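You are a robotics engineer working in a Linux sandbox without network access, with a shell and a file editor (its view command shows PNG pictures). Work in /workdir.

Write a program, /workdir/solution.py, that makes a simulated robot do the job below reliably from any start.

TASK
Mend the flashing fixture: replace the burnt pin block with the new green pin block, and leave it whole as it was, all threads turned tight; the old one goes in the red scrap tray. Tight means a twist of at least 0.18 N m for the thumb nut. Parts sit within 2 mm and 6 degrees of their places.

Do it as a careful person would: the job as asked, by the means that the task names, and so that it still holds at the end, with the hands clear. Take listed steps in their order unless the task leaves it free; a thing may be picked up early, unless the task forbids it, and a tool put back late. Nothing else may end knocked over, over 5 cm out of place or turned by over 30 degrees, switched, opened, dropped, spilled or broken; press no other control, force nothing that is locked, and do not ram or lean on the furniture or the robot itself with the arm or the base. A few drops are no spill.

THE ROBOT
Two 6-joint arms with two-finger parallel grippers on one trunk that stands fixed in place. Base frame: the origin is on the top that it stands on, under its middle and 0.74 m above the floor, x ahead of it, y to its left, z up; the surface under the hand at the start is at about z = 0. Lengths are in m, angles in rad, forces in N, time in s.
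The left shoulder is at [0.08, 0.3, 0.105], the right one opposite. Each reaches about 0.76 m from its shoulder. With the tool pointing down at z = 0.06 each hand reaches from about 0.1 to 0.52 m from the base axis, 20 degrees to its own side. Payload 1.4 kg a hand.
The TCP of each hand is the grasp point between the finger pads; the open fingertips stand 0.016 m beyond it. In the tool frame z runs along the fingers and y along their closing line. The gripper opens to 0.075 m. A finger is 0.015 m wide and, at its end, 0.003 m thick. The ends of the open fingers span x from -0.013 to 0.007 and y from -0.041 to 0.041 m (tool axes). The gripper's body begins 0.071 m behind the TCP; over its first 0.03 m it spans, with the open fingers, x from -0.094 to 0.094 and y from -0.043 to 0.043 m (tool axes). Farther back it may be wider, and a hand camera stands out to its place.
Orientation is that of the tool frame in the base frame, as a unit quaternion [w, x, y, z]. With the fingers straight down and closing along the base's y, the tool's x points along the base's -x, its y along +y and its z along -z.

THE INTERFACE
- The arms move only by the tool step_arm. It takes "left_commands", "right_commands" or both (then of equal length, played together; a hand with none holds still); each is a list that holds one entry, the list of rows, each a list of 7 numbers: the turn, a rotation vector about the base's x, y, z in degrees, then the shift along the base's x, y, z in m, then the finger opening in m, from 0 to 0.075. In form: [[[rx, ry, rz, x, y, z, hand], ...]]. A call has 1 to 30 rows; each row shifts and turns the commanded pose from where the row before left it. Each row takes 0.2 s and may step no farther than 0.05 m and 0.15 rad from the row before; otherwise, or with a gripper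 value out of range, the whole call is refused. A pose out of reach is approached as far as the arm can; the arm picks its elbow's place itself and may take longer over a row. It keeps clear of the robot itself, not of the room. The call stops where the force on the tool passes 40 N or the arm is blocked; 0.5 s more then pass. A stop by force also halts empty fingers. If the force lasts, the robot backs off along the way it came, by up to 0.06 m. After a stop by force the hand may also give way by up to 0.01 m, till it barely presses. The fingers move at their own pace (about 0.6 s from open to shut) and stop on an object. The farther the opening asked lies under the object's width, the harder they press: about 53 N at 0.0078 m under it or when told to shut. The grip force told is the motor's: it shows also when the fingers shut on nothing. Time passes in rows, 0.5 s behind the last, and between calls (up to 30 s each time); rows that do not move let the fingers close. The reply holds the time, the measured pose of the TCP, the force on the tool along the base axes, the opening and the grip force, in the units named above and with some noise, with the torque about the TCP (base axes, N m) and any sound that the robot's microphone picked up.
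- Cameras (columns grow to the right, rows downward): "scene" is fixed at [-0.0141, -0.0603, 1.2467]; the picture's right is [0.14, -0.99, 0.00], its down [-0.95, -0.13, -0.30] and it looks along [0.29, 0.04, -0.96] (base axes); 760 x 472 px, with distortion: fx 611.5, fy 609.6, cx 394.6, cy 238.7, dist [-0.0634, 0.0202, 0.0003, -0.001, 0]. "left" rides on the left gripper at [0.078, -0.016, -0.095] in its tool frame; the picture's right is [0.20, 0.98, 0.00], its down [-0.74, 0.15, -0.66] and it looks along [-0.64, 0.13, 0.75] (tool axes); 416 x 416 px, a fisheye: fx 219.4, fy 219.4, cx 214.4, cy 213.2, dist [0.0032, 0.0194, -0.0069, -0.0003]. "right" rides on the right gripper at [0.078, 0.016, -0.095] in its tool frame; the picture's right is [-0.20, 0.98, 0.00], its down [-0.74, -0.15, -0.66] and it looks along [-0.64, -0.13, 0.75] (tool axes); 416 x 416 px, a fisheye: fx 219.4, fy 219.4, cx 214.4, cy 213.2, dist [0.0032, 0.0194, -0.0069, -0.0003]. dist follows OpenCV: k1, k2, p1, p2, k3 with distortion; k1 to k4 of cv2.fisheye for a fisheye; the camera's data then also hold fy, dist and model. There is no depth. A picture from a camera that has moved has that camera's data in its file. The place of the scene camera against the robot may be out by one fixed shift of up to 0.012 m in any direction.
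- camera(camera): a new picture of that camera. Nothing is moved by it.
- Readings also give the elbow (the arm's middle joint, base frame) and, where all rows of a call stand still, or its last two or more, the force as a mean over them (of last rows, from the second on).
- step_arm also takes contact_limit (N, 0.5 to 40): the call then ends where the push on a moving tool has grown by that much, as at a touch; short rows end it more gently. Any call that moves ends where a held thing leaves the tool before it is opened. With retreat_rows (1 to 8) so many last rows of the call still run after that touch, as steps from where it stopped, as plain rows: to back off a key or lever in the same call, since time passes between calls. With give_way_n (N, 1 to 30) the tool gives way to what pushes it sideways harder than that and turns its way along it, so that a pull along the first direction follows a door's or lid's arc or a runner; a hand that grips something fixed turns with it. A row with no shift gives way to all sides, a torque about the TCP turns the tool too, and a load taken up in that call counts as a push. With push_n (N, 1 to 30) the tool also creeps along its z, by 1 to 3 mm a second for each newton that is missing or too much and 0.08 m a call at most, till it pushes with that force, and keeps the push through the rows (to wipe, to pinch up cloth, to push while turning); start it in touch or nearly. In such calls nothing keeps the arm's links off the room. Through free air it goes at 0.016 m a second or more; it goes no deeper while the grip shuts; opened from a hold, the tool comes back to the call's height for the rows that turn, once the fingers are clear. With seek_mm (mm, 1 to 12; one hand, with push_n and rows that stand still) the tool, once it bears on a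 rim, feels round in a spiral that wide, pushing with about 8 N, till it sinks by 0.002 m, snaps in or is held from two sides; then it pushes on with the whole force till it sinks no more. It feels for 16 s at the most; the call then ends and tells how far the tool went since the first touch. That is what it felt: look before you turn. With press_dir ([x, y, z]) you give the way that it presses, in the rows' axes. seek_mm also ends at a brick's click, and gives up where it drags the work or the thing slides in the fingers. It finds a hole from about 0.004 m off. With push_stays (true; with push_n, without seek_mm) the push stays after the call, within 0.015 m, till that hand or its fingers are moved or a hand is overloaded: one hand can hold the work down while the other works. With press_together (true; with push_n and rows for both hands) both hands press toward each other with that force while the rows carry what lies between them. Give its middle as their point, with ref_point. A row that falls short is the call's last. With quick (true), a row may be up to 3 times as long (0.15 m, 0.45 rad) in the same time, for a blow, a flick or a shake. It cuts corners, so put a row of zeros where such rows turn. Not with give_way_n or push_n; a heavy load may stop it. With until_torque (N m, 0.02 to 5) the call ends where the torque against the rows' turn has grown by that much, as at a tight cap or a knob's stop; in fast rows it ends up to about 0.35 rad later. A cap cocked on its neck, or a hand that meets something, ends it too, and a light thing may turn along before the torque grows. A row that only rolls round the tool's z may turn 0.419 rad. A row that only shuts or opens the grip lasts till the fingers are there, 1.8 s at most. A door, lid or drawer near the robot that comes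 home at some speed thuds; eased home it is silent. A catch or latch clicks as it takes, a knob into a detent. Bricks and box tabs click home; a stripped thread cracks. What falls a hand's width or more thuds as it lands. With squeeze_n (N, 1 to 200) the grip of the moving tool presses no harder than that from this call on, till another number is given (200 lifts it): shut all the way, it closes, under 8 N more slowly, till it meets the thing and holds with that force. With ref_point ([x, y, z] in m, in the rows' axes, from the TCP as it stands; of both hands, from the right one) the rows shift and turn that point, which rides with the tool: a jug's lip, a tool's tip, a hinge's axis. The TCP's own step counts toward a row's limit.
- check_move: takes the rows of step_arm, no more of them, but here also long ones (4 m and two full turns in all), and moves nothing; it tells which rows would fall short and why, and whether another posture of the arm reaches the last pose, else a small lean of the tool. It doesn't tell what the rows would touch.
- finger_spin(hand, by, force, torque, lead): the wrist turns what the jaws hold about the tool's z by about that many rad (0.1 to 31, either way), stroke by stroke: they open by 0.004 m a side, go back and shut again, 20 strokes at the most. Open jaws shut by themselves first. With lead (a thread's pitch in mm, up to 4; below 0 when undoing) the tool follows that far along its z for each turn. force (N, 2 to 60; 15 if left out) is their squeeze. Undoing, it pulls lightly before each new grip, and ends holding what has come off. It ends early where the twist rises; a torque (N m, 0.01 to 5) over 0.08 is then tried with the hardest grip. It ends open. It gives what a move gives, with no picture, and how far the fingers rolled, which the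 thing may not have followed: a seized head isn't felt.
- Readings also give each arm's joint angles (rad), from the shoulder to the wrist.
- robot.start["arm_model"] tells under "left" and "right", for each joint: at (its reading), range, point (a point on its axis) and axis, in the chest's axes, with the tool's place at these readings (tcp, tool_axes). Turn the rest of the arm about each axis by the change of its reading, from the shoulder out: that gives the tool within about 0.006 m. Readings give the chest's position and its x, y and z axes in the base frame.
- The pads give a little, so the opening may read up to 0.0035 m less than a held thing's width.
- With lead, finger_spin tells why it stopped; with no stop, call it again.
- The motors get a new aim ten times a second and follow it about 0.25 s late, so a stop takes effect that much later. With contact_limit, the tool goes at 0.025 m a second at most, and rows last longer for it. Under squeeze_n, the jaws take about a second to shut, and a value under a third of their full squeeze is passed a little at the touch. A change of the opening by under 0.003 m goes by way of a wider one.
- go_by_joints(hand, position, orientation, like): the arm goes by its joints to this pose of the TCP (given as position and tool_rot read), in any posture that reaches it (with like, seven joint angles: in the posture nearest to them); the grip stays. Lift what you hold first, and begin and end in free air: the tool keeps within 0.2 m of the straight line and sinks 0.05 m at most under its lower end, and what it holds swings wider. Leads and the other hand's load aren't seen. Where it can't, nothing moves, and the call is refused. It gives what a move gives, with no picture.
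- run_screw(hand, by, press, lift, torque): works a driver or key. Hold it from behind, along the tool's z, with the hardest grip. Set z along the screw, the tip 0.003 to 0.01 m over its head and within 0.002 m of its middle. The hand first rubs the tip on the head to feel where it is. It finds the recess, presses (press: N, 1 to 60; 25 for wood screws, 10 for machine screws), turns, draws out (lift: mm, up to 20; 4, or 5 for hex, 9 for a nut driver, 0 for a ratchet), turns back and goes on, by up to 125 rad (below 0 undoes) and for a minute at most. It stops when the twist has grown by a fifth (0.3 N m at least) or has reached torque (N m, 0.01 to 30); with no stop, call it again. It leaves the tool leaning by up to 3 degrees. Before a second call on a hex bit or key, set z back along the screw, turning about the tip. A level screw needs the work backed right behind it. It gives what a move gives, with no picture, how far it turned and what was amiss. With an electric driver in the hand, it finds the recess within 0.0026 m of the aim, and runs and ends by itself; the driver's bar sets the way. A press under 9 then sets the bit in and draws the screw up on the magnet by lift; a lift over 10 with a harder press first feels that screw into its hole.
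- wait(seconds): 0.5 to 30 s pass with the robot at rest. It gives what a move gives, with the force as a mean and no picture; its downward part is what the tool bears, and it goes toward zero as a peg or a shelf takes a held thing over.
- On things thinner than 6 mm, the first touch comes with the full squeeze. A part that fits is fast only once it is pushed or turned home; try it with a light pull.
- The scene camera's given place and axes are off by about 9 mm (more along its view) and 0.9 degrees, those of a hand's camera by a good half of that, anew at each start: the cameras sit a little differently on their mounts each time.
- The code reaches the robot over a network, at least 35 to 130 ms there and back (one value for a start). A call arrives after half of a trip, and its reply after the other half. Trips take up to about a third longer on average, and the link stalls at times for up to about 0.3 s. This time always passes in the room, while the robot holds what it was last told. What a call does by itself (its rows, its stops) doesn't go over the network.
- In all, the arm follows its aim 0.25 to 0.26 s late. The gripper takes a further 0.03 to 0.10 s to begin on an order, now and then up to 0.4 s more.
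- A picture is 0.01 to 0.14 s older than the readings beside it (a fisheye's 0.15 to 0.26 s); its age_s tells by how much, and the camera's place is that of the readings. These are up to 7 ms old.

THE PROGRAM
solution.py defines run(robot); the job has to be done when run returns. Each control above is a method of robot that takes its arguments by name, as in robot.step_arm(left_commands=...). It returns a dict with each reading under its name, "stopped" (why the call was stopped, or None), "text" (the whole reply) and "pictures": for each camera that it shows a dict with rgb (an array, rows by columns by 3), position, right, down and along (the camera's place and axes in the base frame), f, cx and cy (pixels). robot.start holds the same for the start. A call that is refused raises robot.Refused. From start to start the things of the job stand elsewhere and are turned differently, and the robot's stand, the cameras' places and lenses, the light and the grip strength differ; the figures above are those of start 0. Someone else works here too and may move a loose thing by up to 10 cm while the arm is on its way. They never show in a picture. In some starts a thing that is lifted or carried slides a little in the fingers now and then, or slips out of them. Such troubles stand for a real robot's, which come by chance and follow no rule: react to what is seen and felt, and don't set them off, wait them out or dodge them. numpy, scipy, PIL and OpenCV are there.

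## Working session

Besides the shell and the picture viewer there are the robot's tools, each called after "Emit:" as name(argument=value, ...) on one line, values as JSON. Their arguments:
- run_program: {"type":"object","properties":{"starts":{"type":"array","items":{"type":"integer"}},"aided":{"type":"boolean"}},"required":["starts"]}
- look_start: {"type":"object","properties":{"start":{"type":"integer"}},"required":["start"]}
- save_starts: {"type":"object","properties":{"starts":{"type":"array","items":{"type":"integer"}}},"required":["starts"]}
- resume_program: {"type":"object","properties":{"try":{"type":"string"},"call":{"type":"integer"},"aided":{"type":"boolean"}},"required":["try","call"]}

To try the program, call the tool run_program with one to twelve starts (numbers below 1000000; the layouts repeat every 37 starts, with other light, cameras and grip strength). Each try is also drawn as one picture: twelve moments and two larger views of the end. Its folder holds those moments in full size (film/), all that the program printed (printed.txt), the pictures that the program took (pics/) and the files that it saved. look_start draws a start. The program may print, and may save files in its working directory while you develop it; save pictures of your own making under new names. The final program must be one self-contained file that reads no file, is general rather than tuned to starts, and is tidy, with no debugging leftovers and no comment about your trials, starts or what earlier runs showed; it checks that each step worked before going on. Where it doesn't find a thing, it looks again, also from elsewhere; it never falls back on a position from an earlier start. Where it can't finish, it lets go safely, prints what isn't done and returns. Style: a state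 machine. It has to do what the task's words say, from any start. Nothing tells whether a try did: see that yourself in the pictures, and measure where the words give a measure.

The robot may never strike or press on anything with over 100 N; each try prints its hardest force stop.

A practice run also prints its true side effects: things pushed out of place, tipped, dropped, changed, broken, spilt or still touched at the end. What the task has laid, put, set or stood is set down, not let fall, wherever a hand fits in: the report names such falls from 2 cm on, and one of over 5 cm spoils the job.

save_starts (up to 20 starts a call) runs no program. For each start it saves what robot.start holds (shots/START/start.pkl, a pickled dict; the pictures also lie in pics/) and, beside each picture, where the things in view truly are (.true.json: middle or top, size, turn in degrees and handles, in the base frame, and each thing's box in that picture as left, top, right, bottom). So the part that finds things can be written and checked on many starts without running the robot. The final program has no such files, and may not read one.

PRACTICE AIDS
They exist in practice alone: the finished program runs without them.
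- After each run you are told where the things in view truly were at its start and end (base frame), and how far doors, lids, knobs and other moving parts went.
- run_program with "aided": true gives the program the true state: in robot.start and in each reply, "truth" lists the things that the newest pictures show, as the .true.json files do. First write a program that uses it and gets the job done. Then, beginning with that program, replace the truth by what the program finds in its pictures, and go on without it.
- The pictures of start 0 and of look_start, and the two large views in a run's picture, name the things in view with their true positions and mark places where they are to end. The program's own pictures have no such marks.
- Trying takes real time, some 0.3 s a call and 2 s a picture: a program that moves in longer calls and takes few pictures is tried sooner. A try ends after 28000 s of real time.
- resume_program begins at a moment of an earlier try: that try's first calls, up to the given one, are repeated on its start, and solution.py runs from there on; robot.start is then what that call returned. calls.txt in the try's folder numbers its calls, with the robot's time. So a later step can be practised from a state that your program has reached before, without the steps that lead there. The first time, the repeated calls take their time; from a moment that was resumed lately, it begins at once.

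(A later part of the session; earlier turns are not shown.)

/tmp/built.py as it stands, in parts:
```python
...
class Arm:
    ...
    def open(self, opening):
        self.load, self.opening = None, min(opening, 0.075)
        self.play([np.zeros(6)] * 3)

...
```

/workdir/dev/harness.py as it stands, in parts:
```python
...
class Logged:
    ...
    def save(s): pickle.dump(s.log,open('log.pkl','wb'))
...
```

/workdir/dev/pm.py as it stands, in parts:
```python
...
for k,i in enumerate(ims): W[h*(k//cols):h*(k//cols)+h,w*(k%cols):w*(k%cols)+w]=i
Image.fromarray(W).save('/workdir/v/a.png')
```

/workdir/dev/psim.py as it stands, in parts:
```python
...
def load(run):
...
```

Emit:
run_program(starts=[27,28,29,30,31,32,33,34,35,36])

```text
start 27: the program ran to its end; ended at 1131 s after 570 calls; force stops 0; side effects: none; picture: runs/047_start27/film.png
truly, at the start (base frame, m): green pin block middle [0.22, -0.092, 0.009], turned -149.0 degrees; nest plate middle [0.3, 0.04, 0.037], turned -90.0 degrees; reference board middle [0.3, 0.04, 0.041], turned -90.0 degrees; red bridge middle [0.3, 0.04, 0.05], turned -90.0 degrees; thumb nut middle [0.3, 0.096, 0.066], turned -90.0 degrees; thumb nut middle [0.3, -0.016, 0.066], turned -90.0 degrees; burnt pin block middle [0.3, 0.04, 0.027], turned -90.0 degrees; red scrap tray top [0.341, -0.127, 0.004], turned -76.0 degrees; white plug middle [0.351, 0.295, 0.005], turned -90.0 degrees; white plug middle [0.351, 0.341, 0.005], turned -90.0 degrees; blue plug middle [0.348, 0.395, 0.005], turned -90.0 degrees; blue plug middle [0.347, 0.441, 0.005], turned -90.0 degrees; docked watch head middle [0.469, 0.47, 0.051], turned -20.0 degrees; white lead middle [0.229, 0.318, 0.002]; red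 scrap tray middle [0.341, -0.127, 0.014], turned -76.0 degrees; red plug middle [0.348, 0.495, 0.005], turned -90.0 degrees
truly, at the end (base frame, m): green pin block middle [0.3, 0.04, 0.027], turned -90.0 degrees; nest plate middle [0.3, 0.04, 0.037], turned -90.0 degrees; reference board middle [0.301, 0.041, 0.041], turned -89.0 degrees; red bridge middle [0.3, 0.04, 0.05], turned -90.0 degrees; thumb nut middle [0.3, 0.096, 0.066], turned 62.0 degrees; thumb nut middle [0.3, -0.016, 0.066], turned -157.0 degrees; burnt pin block middle [0.344, -0.125, 0.013], turned 13.0 degrees; red scrap tray top [0.342, -0.128, 0.004], turned -76.0 degrees; white plug middle [0.351, 0.295, 0.005], turned -90.0 degrees; white plug middle [0.351, 0.341, 0.005], turned -90.0 degrees; blue plug middle [0.348, 0.395, 0.005], turned -90.0 degrees; docked watch head middle [0.469, 0.47, 0.051], turned -20.0 degrees; blue plug middle [0.347, 0.441, 0.005], turned -90.0 degrees; red scrap tray middle [0.342, -0.128, 0.014], turned -76.0 degrees; white lead middle [0.229, 0.318, 0.002]; red plug middle [0.348, 0.495, 0.005], turned -90.0 degrees
Done: the green pin block is fitted, both nuts are tight and the burnt block is in the tray.

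start 28: the program ran to its end; ended at 1174 s after 595 calls; force stops 0; side effects: none; picture: runs/047_start28/film.png
truly, at the start (base frame, m): green pin block middle [0.113, 0.046, 0.009], turned 147.0 degrees; nest plate middle [0.3, -0.01, 0.037], turned -90.0 degrees; reference board middle [0.3, -0.01, 0.041], turned -90.0 degrees; red bridge middle [0.3, -0.01, 0.05], turned -90.0 degrees; thumb nut middle [0.3, 0.046, 0.066], turned -90.0 degrees; thumb nut middle [0.3, -0.066, 0.066], turned -90.0 degrees; red scrap tray top [0.316, -0.235, 0.004], turned -51.0 degrees; white plug middle [0.351, 0.291, 0.005], turned -90.0 degrees; blue plug middle [0.348, 0.345, 0.005], turned -90.0 degrees; white plug middle [0.351, 0.245, 0.005], turned -90.0 degrees; docked watch head middle [0.469, 0.42, 0.051], turned -20.0 degrees; blue plug middle [0.347, 0.391, 0.005], turned -90.0 degrees; red scrap tray middle [0.316, -0.235, 0.014], turned -51.0 degrees; red plug middle [0.348, 0.445, 0.005], turned -90.0 degrees; white lead middle [0.229, 0.268, 0.002]; blue lead middle [0.229, 0.368, 0.002]
truly, at the end (base frame, m): green pin block middle [0.3, -0.01, 0.027], turned -90.0 degrees; nest plate middle [0.3, -0.01, 0.037], turned -90.0 degrees; reference board middle [0.3, -0.01, 0.041], turned -89.0 degrees; red bridge middle [0.3, -0.01, 0.05], turned -90.0 degrees; thumb nut middle [0.3, 0.046, 0.066], turned -60.0 degrees; thumb nut middle [0.3, -0.066, 0.066], turned -130.0 degrees; burnt pin block middle [0.316, -0.236, 0.013], turned -142.0 degrees; red scrap tray top [0.316, -0.235, 0.004], turned -51.0 degrees; white plug middle [0.351, 0.291, 0.005], turned -90.0 degrees; blue plug middle [0.348, 0.345, 0.005], turned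 -90.0 degrees; white plug middle [0.351, 0.245, 0.005], turned -90.0 degrees; docked watch head middle [0.469, 0.42, 0.051], turned -20.0 degrees; blue plug middle [0.347, 0.391, 0.005], turned -90.0 degrees; red scrap tray middle [0.316, -0.235, 0.014], turned -51.0 degrees; white lead middle [0.229, 0.268, 0.002]; blue lead middle [0.229, 0.368, 0.002]
Done: the green pin block is fitted, both nuts are tight and the burnt block is in the tray.

start 29: the program ran to its end; ended at 1146 s after 579 calls; force stops 0; side effects: none; picture: runs/047_start29/film.png
truly, at the start (base frame, m): green pin block middle [0.402, 0.236, 0.009], turned 0.0 degrees; nest plate middle [0.3, 0.04, 0.037], turned -90.0 degrees; reference board middle [0.3, 0.04, 0.041], turned -90.0 degrees; red bridge middle [0.3, 0.04, 0.05], turned -90.0 degrees; thumb nut middle [0.3, 0.096, 0.066], turned -90.0 degrees; thumb nut middle [0.3, -0.016, 0.066], turned -90.0 degrees; burnt pin block middle [0.3, 0.04, 0.027], turned -90.0 degrees; red scrap tray top [0.297, -0.188, 0.004], turned -84.0 degrees; white plug middle [0.351, 0.295, 0.005], turned -90.0 degrees; white plug middle [0.351, 0.341, 0.005], turned -90.0 degrees; blue plug middle [0.348, 0.395, 0.005], turned -90.0 degrees; red scrap tray middle [0.297, -0.188, 0.014], turned -84.0 degrees; blue plug middle [0.347, 0.441, 0.005], turned -90.0 degrees; docked watch head middle [0.469, 0.47, 0.051], turned -20.0 degrees; white lead middle [0.229, 0.318, 0.002]; red plug middle [0.348, 0.495, 0.005], turned -90.0 degrees
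truly, at the end (base frame, m): green pin block middle [0.3, 0.04, 0.027], turned -90.0 degrees; nest plate middle [0.3, 0.04, 0.037], turned -90.0 degrees; reference board middle [0.301, 0.04, 0.041], turned -89.0 degrees; red bridge middle [0.3, 0.04, 0.05], turned -90.0 degrees; thumb nut middle [0.3, 0.096, 0.066], turned 122.0 degrees; thumb nut middle [0.3, -0.016, 0.066], turned 63.0 degrees; burnt pin block middle [0.3, -0.188, 0.013], turned 5.0 degrees; red scrap tray top [0.297, -0.188, 0.004], turned -84.0 degrees; white plug middle [0.351, 0.295, 0.005], turned -90.0 degrees; white plug middle [0.351, 0.341, 0.005], turned -90.0 degrees; blue plug middle [0.348, 0.395, 0.005], turned -90.0 degrees; blue plug middle [0.347, 0.441, 0.005], turned -90.0 degrees; red scrap tray middle [0.297, -0.188, 0.014], turned -84.0 degrees; docked watch head middle [0.469, 0.47, 0.051], turned -20.0 degrees; white lead middle [0.229, 0.318, 0.002]; red plug middle [0.348, 0.495, 0.005], turned -90.0 degrees
Done: the green pin block is fitted, both nuts are tight and the burnt block is in the tray.

start 30: the program ran to its end; ended at 1116 s after 557 calls; force stops 0; side effects: none; picture: runs/047_start30/film.png
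truly, at the start (base frame, m): green pin block middle [0.413, 0.167, 0.009], turned -119.0 degrees; nest plate middle [0.3, 0.04, 0.037], turned -90.0 degrees; reference board middle [0.3, 0.04, 0.041], turned -90.0 degrees; red bridge middle [0.3, 0.04, 0.05], turned -90.0 degrees; thumb nut middle [0.3, 0.096, 0.066], turned -90.0 degrees; thumb nut middle [0.3, -0.016, 0.066], turned -90.0 degrees; red scrap tray top [0.288, -0.183, 0.004], turned -54.0 degrees; white plug middle [0.351, 0.295, 0.005], turned -90.0 degrees; white plug middle [0.351, 0.341, 0.005], turned -90.0 degrees; blue plug middle [0.348, 0.395, 0.005], turned -90.0 degrees; blue plug middle [0.347, 0.441, 0.005], turned -90.0 degrees; red scrap tray middle [0.288, -0.183, 0.014], turned -54.0 degrees; docked watch head middle [0.469, 0.47, 0.051], turned -20.0 degrees; white lead middle [0.229, 0.318, 0.002]; red plug middle [0.348, 0.495, 0.005], turned -90.0 degrees; blue lead middle [0.229, 0.418, 0.002]
truly, at the end (base frame, m): nest plate middle [0.3, 0.04, 0.037], turned -90.0 degrees; reference board middle [0.301, 0.041, 0.041], turned -91.0 degrees; red bridge middle [0.3, 0.04, 0.05], turned -90.0 degrees; thumb nut middle [0.3, 0.096, 0.066], turned -88.0 degrees; thumb nut middle [0.3, -0.016, 0.066], turned -41.0 degrees; burnt pin block middle [0.29, -0.184, 0.013], turned -145.0 degrees; red scrap tray top [0.288, -0.183, 0.004], turned -54.0 degrees; white plug middle [0.351, 0.295, 0.005], turned -90.0 degrees; white plug middle [0.351, 0.341, 0.005], turned -90.0 degrees; blue plug middle [0.348, 0.395, 0.005], turned -90.0 degrees; red scrap tray middle [0.288, -0.183, 0.014], turned -54.0 degrees; blue plug middle [0.347, 0.441, 0.005], turned -90.0 degrees; docked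 watch head middle [0.469, 0.47, 0.051], turned -20.0 degrees; white lead middle [0.229, 0.318, 0.002]; blue lead middle [0.229, 0.418, 0.002]; red plug middle [0.348, 0.495, 0.005], turned -90.0 degrees
Done: the green pin block is fitted, both nuts are tight and the burnt block is in the tray.

start 31: the program ran to its end; ended at 1080 s after 554 calls; force stops 0; side effects: none; picture: runs/047_start31/film.png
truly, at the start (base frame, m): green pin block middle [0.416, 0.134, 0.009], turned 29.0 degrees; nest plate middle [0.3, 0.04, 0.037], turned -90.0 degrees; reference board middle [0.3, 0.04, 0.041], turned -90.0 degrees; red bridge middle [0.3, 0.04, 0.05], turned -90.0 degrees; thumb nut middle [0.3, 0.096, 0.066], turned -90.0 degrees; thumb nut middle [0.3, -0.016, 0.066], turned -90.0 degrees; burnt pin block middle [0.3, 0.04, 0.027], turned -90.0 degrees; red scrap tray top [0.263, -0.184, 0.004], turned -111.0 degrees; white plug middle [0.351, 0.295, 0.005], turned -90.0 degrees; white plug middle [0.351, 0.341, 0.005], turned -90.0 degrees; blue plug middle [0.348, 0.395, 0.005], turned -90.0 degrees; blue plug middle [0.347, 0.441, 0.005], turned -90.0 degrees; docked watch head middle [0.469, 0.47, 0.051], turned -20.0 degrees; red scrap tray middle [0.263, -0.184, 0.014], turned -111.0 degrees; white lead middle [0.229, 0.318, 0.002]; red plug middle [0.348, 0.495, 0.005], turned -90.0 degrees
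truly, at the end (base frame, m): green pin block middle [0.3, 0.04, 0.027], turned -90.0 degrees; nest plate middle [0.3, 0.04, 0.037], turned -90.0 degrees; reference board middle [0.3, 0.04, 0.041], turned -90.0 degrees; red bridge middle [0.3, 0.04, 0.05], turned -90.0 degrees; thumb nut middle [0.3, 0.096, 0.066], turned 69.0 degrees; thumb nut middle [0.3, -0.016, 0.066], turned -99.0 degrees; burnt pin block middle [0.267, -0.183, 0.013], turned -21.0 degrees; red scrap tray top [0.263, -0.184, 0.004], turned -111.0 degrees; white plug middle [0.351, 0.295, 0.005], turned -90.0 degrees; white plug middle [0.351, 0.341, 0.005], turned -90.0 degrees; red scrap tray middle [0.263, -0.184, 0.014], turned -111.0 degrees; white lead middle [0.229, 0.318, 0.002]; blue lead middle [0.229, 0.418, 0.002]; red lead middle [0.229, 0.518, 0.002]; fixture leaflet middle [0.597, -0.002, 0.133], turned -92.0 degrees; wiring chart middle [0.637, 0.568, 0.144], turned -90.0 degrees
Done: the green pin block is fitted, both nuts are tight and the burnt block is in the tray.

start 32: the program ran to its end; ended at 1120 s after 573 calls; force stops 0; side effects: none; picture: runs/047_start32/film.png
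truly, at the start (base frame, m): green pin block middle [0.376, 0.227, 0.009], turned 173.0 degrees; nest plate middle [0.35, 0.04, 0.037], turned -90.0 degrees; reference board middle [0.35, 0.04, 0.041], turned -90.0 degrees; red bridge middle [0.35, 0.04, 0.05], turned -90.0 degrees; thumb nut middle [0.35, 0.096, 0.066], turned -90.0 degrees; thumb nut middle [0.35, -0.016, 0.066], turned -90.0 degrees; red scrap tray top [0.302, -0.181, 0.004], turned -66.0 degrees; white plug middle [0.401, 0.295, 0.005], turned -90.0 degrees; white plug middle [0.401, 0.341, 0.005], turned -90.0 degrees; blue plug middle [0.398, 0.395, 0.005], turned -90.0 degrees; white lead middle [0.279, 0.318, 0.002]; blue plug middle [0.397, 0.441, 0.005], turned -90.0 degrees; red scrap tray middle [0.302, -0.181, 0.014], turned -66.0 degrees; blue lead middle [0.279, 0.418, 0.002]; docked watch head middle [0.519, 0.47, 0.051], turned -20.0 degrees; red plug middle [0.398, 0.495, 0.005], turned -90.0 degrees
truly, at the end (base frame, m): nest plate middle [0.35, 0.04, 0.037], turned -90.0 degrees; reference board middle [0.351, 0.04, 0.041], turned -89.0 degrees; red bridge middle [0.35, 0.04, 0.05], turned -90.0 degrees; thumb nut middle [0.35, 0.096, 0.066], turned -102.0 degrees; thumb nut middle [0.35, -0.016, 0.066], turned 70.0 degrees; burnt pin block middle [0.311, -0.176, 0.013], turned -66.0 degrees; red scrap tray top [0.302, -0.181, 0.004], turned -66.0 degrees; white plug middle [0.401, 0.295, 0.005], turned -90.0 degrees; white plug middle [0.401, 0.341, 0.005], turned -90.0 degrees; blue plug middle [0.398, 0.395, 0.005], turned -90.0 degrees; white lead middle [0.279, 0.318, 0.002]; blue plug middle [0.397, 0.441, 0.005], turned -90.0 degrees; red scrap tray middle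 [0.302, -0.181, 0.014], turned -66.0 degrees; blue lead middle [0.279, 0.418, 0.002]; red lead middle [0.279, 0.518, 0.002]; docked watch head middle [0.519, 0.562, 0.051], turned -20.0 degrees
Done: the green pin block is fitted, both nuts are tight and the burnt block is in the tray.

start 33: the program ran to its end; ended at 1218 s after 629 calls; force stops 0; side effects: none; picture: runs/047_start33/film.png
truly, at the start (base frame, m): green pin block middle [0.334, 0.182, 0.009], turned 140.0 degrees; nest plate middle [0.35, -0.01, 0.037], turned -90.0 degrees; reference board middle [0.35, -0.01, 0.041], turned -90.0 degrees; red bridge middle [0.35, -0.01, 0.05], turned -90.0 degrees; thumb nut middle [0.35, 0.046, 0.066], turned -90.0 degrees; thumb nut middle [0.35, -0.066, 0.066], turned -90.0 degrees; burnt pin block middle [0.35, -0.01, 0.027], turned -90.0 degrees; red scrap tray top [0.315, -0.212, 0.004], turned -69.0 degrees; white plug middle [0.401, 0.291, 0.005], turned -90.0 degrees; blue plug middle [0.398, 0.345, 0.005], turned -90.0 degrees; white plug middle [0.401, 0.245, 0.005], turned -90.0 degrees; blue plug middle [0.397, 0.391, 0.005], turned -90.0 degrees; red scrap tray middle [0.315, -0.212, 0.014], turned -69.0 degrees; white lead middle [0.279, 0.268, 0.002]; blue lead middle [0.279, 0.368, 0.002]; docked watch head middle [0.519, 0.42, 0.051], turned -20.0 degrees
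truly, at the end (base frame, m): green pin block middle [0.35, -0.01, 0.027], turned -90.0 degrees; nest plate middle [0.35, -0.01, 0.037], turned -90.0 degrees; reference board middle [0.351, -0.009, 0.041], turned -89.0 degrees; red bridge middle [0.35, -0.01, 0.05], turned -90.0 degrees; thumb nut middle [0.35, 0.046, 0.066], turned -94.0 degrees; thumb nut middle [0.35, -0.066, 0.066], turned -141.0 degrees; burnt pin block middle [0.316, -0.214, 0.013], turned -68.0 degrees; red scrap tray top [0.315, -0.212, 0.004], turned -69.0 degrees; blue plug middle [0.398, 0.345, 0.005], turned -90.0 degrees; white plug middle [0.401, 0.291, 0.005], turned -90.0 degrees; blue plug middle [0.397, 0.391, 0.005], turned -90.0 degrees; white plug middle [0.401, 0.245, 0.005], turned -90.0 degrees; docked watch head middle [0.519, 0.42, 0.051], turned -20.0 degrees; red scrap tray middle [0.315, -0.212, 0.014], turned -69.0 degrees; red plug middle [0.398, 0.445, 0.005], turned -90.0 degrees; blue lead middle [0.279, 0.368, 0.002]
verify, reference board: it does not sit in its place
Done: the green pin block is fitted, both nuts are tight and the burnt block is in the tray.

start 34: the program ran to its end; ended at 1295 s after 661 calls; force stops 0; side effects: none; picture: runs/047_start34/film.png
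truly, at the start (base frame, m): green pin block middle [0.287, 0.195, 0.009], turned 2.0 degrees; nest plate middle [0.35, 0.04, 0.037], turned -90.0 degrees; reference board middle [0.35, 0.04, 0.041], turned -90.0 degrees; red bridge middle [0.35, 0.04, 0.05], turned -90.0 degrees; thumb nut middle [0.35, 0.096, 0.066], turned -90.0 degrees; thumb nut middle [0.35, -0.016, 0.066], turned -90.0 degrees; burnt pin block middle [0.35, 0.04, 0.027], turned -90.0 degrees; red scrap tray top [0.398, -0.18, 0.004], turned -77.0 degrees; white plug middle [0.401, 0.295, 0.005], turned -90.0 degrees; white plug middle [0.401, 0.341, 0.005], turned -90.0 degrees; blue plug middle [0.398, 0.395, 0.005], turned -90.0 degrees; red scrap tray middle [0.398, -0.18, 0.014], turned -77.0 degrees; white lead middle [0.279, 0.318, 0.002]; blue plug middle [0.397, 0.441, 0.005], turned -90.0 degrees; blue lead middle [0.279, 0.418, 0.002]; red plug middle [0.398, 0.495, 0.005], turned -90.0 degrees
truly, at the end (base frame, m): green pin block middle [0.35, 0.04, 0.027], turned -90.0 degrees; nest plate middle [0.35, 0.04, 0.037], turned -90.0 degrees; reference board middle [0.351, 0.04, 0.041], turned -91.0 degrees; red bridge middle [0.35, 0.04, 0.05], turned -90.0 degrees; thumb nut middle [0.35, 0.096, 0.066], turned -108.0 degrees; thumb nut middle [0.35, -0.016, 0.066], turned 61.0 degrees; burnt pin block middle [0.401, -0.181, 0.013], turned -167.0 degrees; red scrap tray top [0.398, -0.18, 0.004], turned -77.0 degrees; white plug middle [0.401, 0.295, 0.005], turned -90.0 degrees; white plug middle [0.401, 0.341, 0.005], turned -90.0 degrees; blue plug middle [0.398, 0.395, 0.005], turned -90.0 degrees; white lead middle [0.279, 0.318, 0.002]; red scrap tray middle [0.398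, -0.18, 0.014], turned -77.0 degrees; blue plug middle [0.397, 0.441, 0.005], turned -90.0 degrees; blue lead middle [0.279, 0.418, 0.002]; red plug middle [0.397, 0.541, 0.005], turned -90.0 degrees
Done: the green pin block is fitted, both nuts are tight and the burnt block is in the tray.

start 35: the program ran to its end; ended at 1159 s after 604 calls; force stops 0; side effects: none; picture: runs/047_start35/film.png
truly, at the start (base frame, m): green pin block middle [0.418, 0.087, 0.009], turned -90.0 degrees; nest plate middle [0.3, 0.04, 0.037], turned -90.0 degrees; reference board middle [0.3, 0.04, 0.041], turned -90.0 degrees; red bridge middle [0.3, 0.04, 0.05], turned -90.0 degrees; thumb nut middle [0.3, 0.096, 0.066], turned -90.0 degrees; thumb nut middle [0.3, -0.016, 0.066], turned -90.0 degrees; red scrap tray top [0.351, -0.146, 0.004], turned -66.0 degrees; white plug middle [0.351, 0.295, 0.005], turned -90.0 degrees; white plug middle [0.351, 0.341, 0.005], turned -90.0 degrees; blue plug middle [0.348, 0.395, 0.005], turned -90.0 degrees; blue plug middle [0.347, 0.441, 0.005], turned -90.0 degrees; red scrap tray middle [0.351, -0.146, 0.014], turned -66.0 degrees; docked watch head middle [0.469, 0.47, 0.051], turned -20.0 degrees; white lead middle [0.229, 0.318, 0.002]; red plug middle [0.348, 0.495, 0.005], turned -90.0 degrees; blue lead middle [0.229, 0.418, 0.002]
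truly, at the end (base frame, m): nest plate middle [0.3, 0.04, 0.037], turned -90.0 degrees; reference board middle [0.301, 0.04, 0.041], turned -89.0 degrees; red bridge middle [0.3, 0.04, 0.05], turned -90.0 degrees; thumb nut middle [0.3, 0.096, 0.066], turned -106.0 degrees; thumb nut middle [0.3, -0.016, 0.066], turned -26.0 degrees; burnt pin block middle [0.352, -0.148, 0.013], turned -156.0 degrees; red scrap tray top [0.351, -0.146, 0.004], turned -66.0 degrees; white plug middle [0.351, 0.295, 0.005], turned -90.0 degrees; white plug middle [0.351, 0.341, 0.005], turned -90.0 degrees; blue plug middle [0.348, 0.395, 0.005], turned -90.0 degrees; blue plug middle [0.347, 0.441, 0.005], turned -90.0 degrees; white lead middle [0.229, 0.318, 0.002]; red scrap tray middle [0.351, -0.146, 0.014], turned -66.0 degrees; docked watch head middle [0.469, 0.47, 0.051], turned -20.0 degrees; blue lead middle [0.229, 0.418, 0.002]; red plug middle [0.348, 0.495, 0.005], turned -90.0 degrees
seat, reference board: it stays 0.0022 m from its place
Done: the green pin block is fitted, both nuts are tight and the burnt block is in the tray.

start 36: the program ran to its end; ended at 1193 s after 609 calls; force stops 0; side effects: none; picture: runs/047_start36/film.png
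truly, at the start (base frame, m): green pin block middle [0.153, 0.099, 0.009], turned 164.0 degrees; nest plate middle [0.3, 0.04, 0.037], turned -90.0 degrees; reference board middle [0.3, 0.04, 0.041], turned -90.0 degrees; red bridge middle [0.3, 0.04, 0.05], turned -90.0 degrees; thumb nut middle [0.3, 0.096, 0.066], turned -90.0 degrees; thumb nut middle [0.3, -0.016, 0.066], turned -90.0 degrees; red scrap tray top [0.299, -0.166, 0.004], turned -89.0 degrees; white plug middle [0.351, 0.295, 0.005], turned -90.0 degrees; white plug middle [0.351, 0.341, 0.005], turned -90.0 degrees; blue plug middle [0.348, 0.395, 0.005], turned -90.0 degrees; blue plug middle [0.347, 0.441, 0.005], turned -90.0 degrees; docked watch head middle [0.469, 0.47, 0.051], turned -20.0 degrees; red scrap tray middle [0.299, -0.166, 0.014], turned -89.0 degrees; white lead middle [0.229, 0.318, 0.002]; red plug middle [0.348, 0.495, 0.005], turned -90.0 degrees; blue lead middle [0.229, 0.418, 0.002]
truly, at the end (base frame, m): nest plate middle [0.3, 0.04, 0.037], turned -90.0 degrees; reference board middle [0.301, 0.04, 0.041], turned -90.0 degrees; red bridge middle [0.3, 0.04, 0.05], turned -90.0 degrees; thumb nut middle [0.3, 0.096, 0.066], turned 31.0 degrees; thumb nut middle [0.3, -0.016, 0.066], turned -40.0 degrees; burnt pin block middle [0.303, -0.166, 0.013], turned 2.0 degrees; red scrap tray top [0.299, -0.166, 0.004], turned -89.0 degrees; white plug middle [0.351, 0.295, 0.005], turned -90.0 degrees; white plug middle [0.351, 0.341, 0.005], turned -90.0 degrees; blue plug middle [0.348, 0.395, 0.005], turned -90.0 degrees; red scrap tray middle [0.299, -0.166, 0.014], turned -89.0 degrees; white lead middle [0.229, 0.318, 0.002]; blue lead middle [0.229, 0.418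, 0.002]; red plug middle [0.347, 0.541, 0.005], turned -90.0 degrees; docked watch head middle [0.469, 0.562, 0.051], turned -20.0 degrees; fixture leaflet middle [0.55, 0.035, 0.133], turned -94.0 degrees
Done: the green pin block is fitted, both nuts are tight and the burnt block is in the tray.
```

View /workdir/runs/047_start35/film.png

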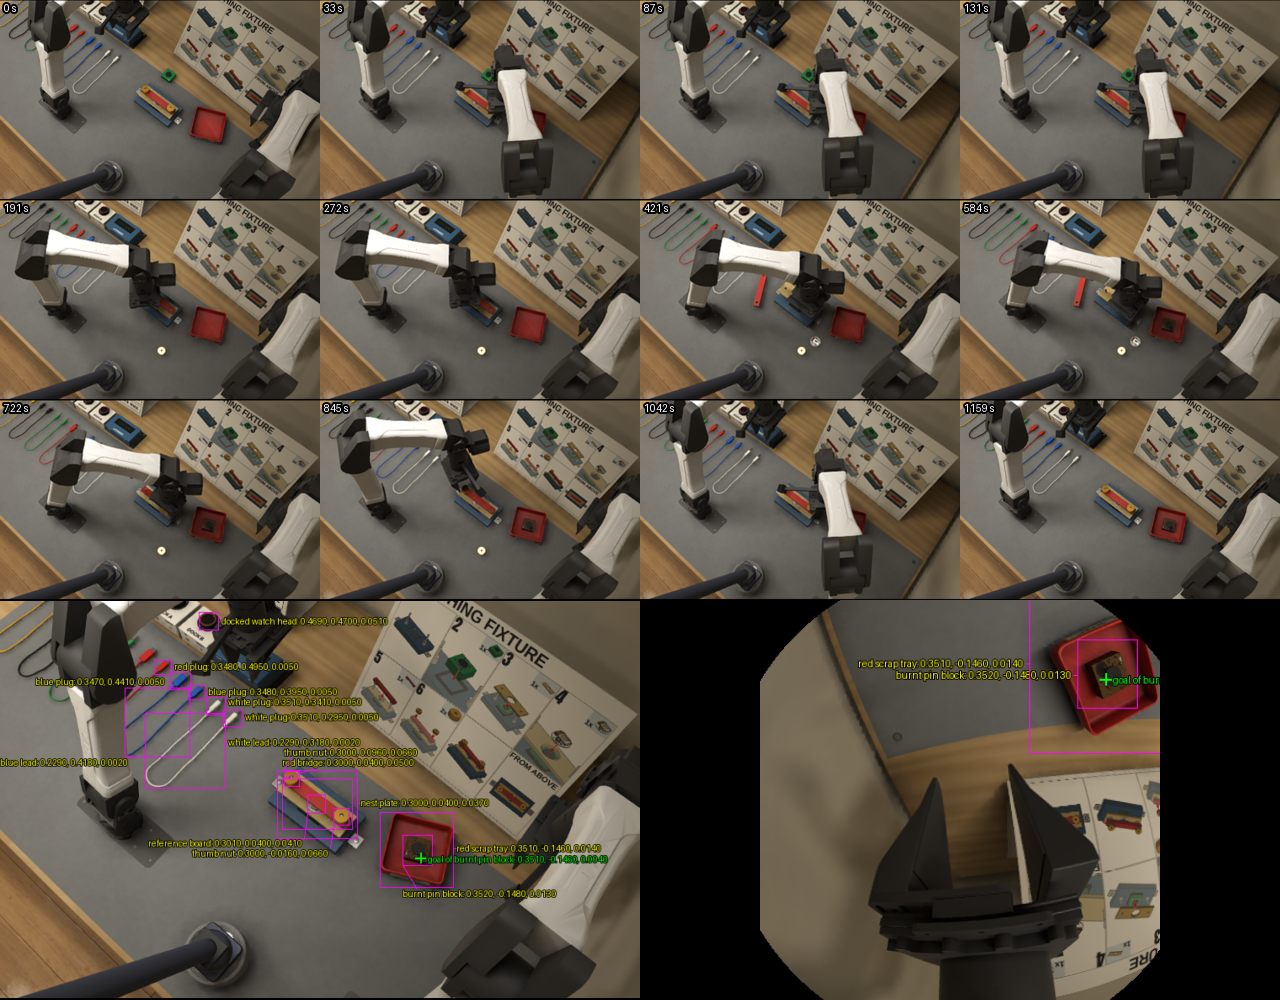

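```bash
cd /workdir; ls runs/047_start35; ls runs/047_start35/pics | wc -l; head -5 runs/047_start35/calls.txt | cut -c1-200; ls runs/047_start35/pics | sed -n '100,112p' | tr '\n' ' '
```

```text
calls.txt
film
film.png
pics
printed.txt
solution.py
230
1 0.1 s camera
2 3.9 s step_arm
3 4.0 s camera
4 4.1 s camera
5 6.9 s step_arm
289_left.png 295_left.json 295_left.png 300_left.json 300_left.png 302_left.json 302_left.png 308_left.json 308_left.png 313_left.json 313_left.png 316_left.json 316_left.png 
```

```bash
cd /workdir/dev; cat > gb.py <<'E'
"""gb.py RUN... : the picture that shows the seated green block from the verify step"""
import sys,glob,json,cv2,numpy as np
from PIL import Image
ims=[]
for run in sys.argv[1:]:
    best=[]
    for f in sorted(glob.glob(f'/workdir/runs/{run}/pics/*_[lr]*.png')):
        im=np.array(Image.open(f).convert('RGB')); x=im.astype(float)+8
        g=((x[...,1]>1.5*x[...,0])&(x[...,1]>1.25*x[...,2])&(x[...,1]>50)).astype(np.uint8)
        b=((x[...,2]>1.25*x[...,0])&(x[...,2]>60)).astype(np.uint8)
        n,l,s,c=cv2.connectedComponentsWithStats(cv2.morphologyEx(g,cv2.MORPH_OPEN,np.ones((3,3))))
        if n<2: continue
        k=1+s[1:,4].argmax(); ring=cv2.dilate((l==k).astype(np.uint8),np.ones((41,41)))
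        if s[k,4]>1500 and (b*ring).sum()>2500: best.append((f,im,c[k],s[k,4]))
    f,im,c,_=best[-2] if len(best)>1 else best[-1]
    cam=json.load(open(f[:-3]+'json')); print(run,f[-14:],'right',np.round(cam['right'],2))
    im=np.pad(im,((100,100),(100,100),(0,0)))[int(c[1])+10:int(c[1])+190,int(c[0])+10:int(c[0])+190]
    im=cv2.resize(im,None,fx=1.8,fy=1.8,interpolation=cv2.INTER_CUBIC); cv2.putText(im,run,(3,14),0,.5,(255,255,0),1); ims.append(im)
Image.fromarray(np.hstack(ims)).save('/workdir/v/a.png')
E
python3 gb.py 047_start30 047_start32 047_start35 047_start36 047_start31
```

```text
047_start30 s/371_left.png right [ 0.98  0.17 -0.02]
047_start32 s/301_left.png right [ 0.97  0.25 -0.02]
047_start35 s/330_left.png right [ 0.97  0.23 -0.05]
047_start36 s/340_left.png right [0.98 0.2  0.01]
047_start31 s/306_left.png right [0.99 0.15 0.02]
```

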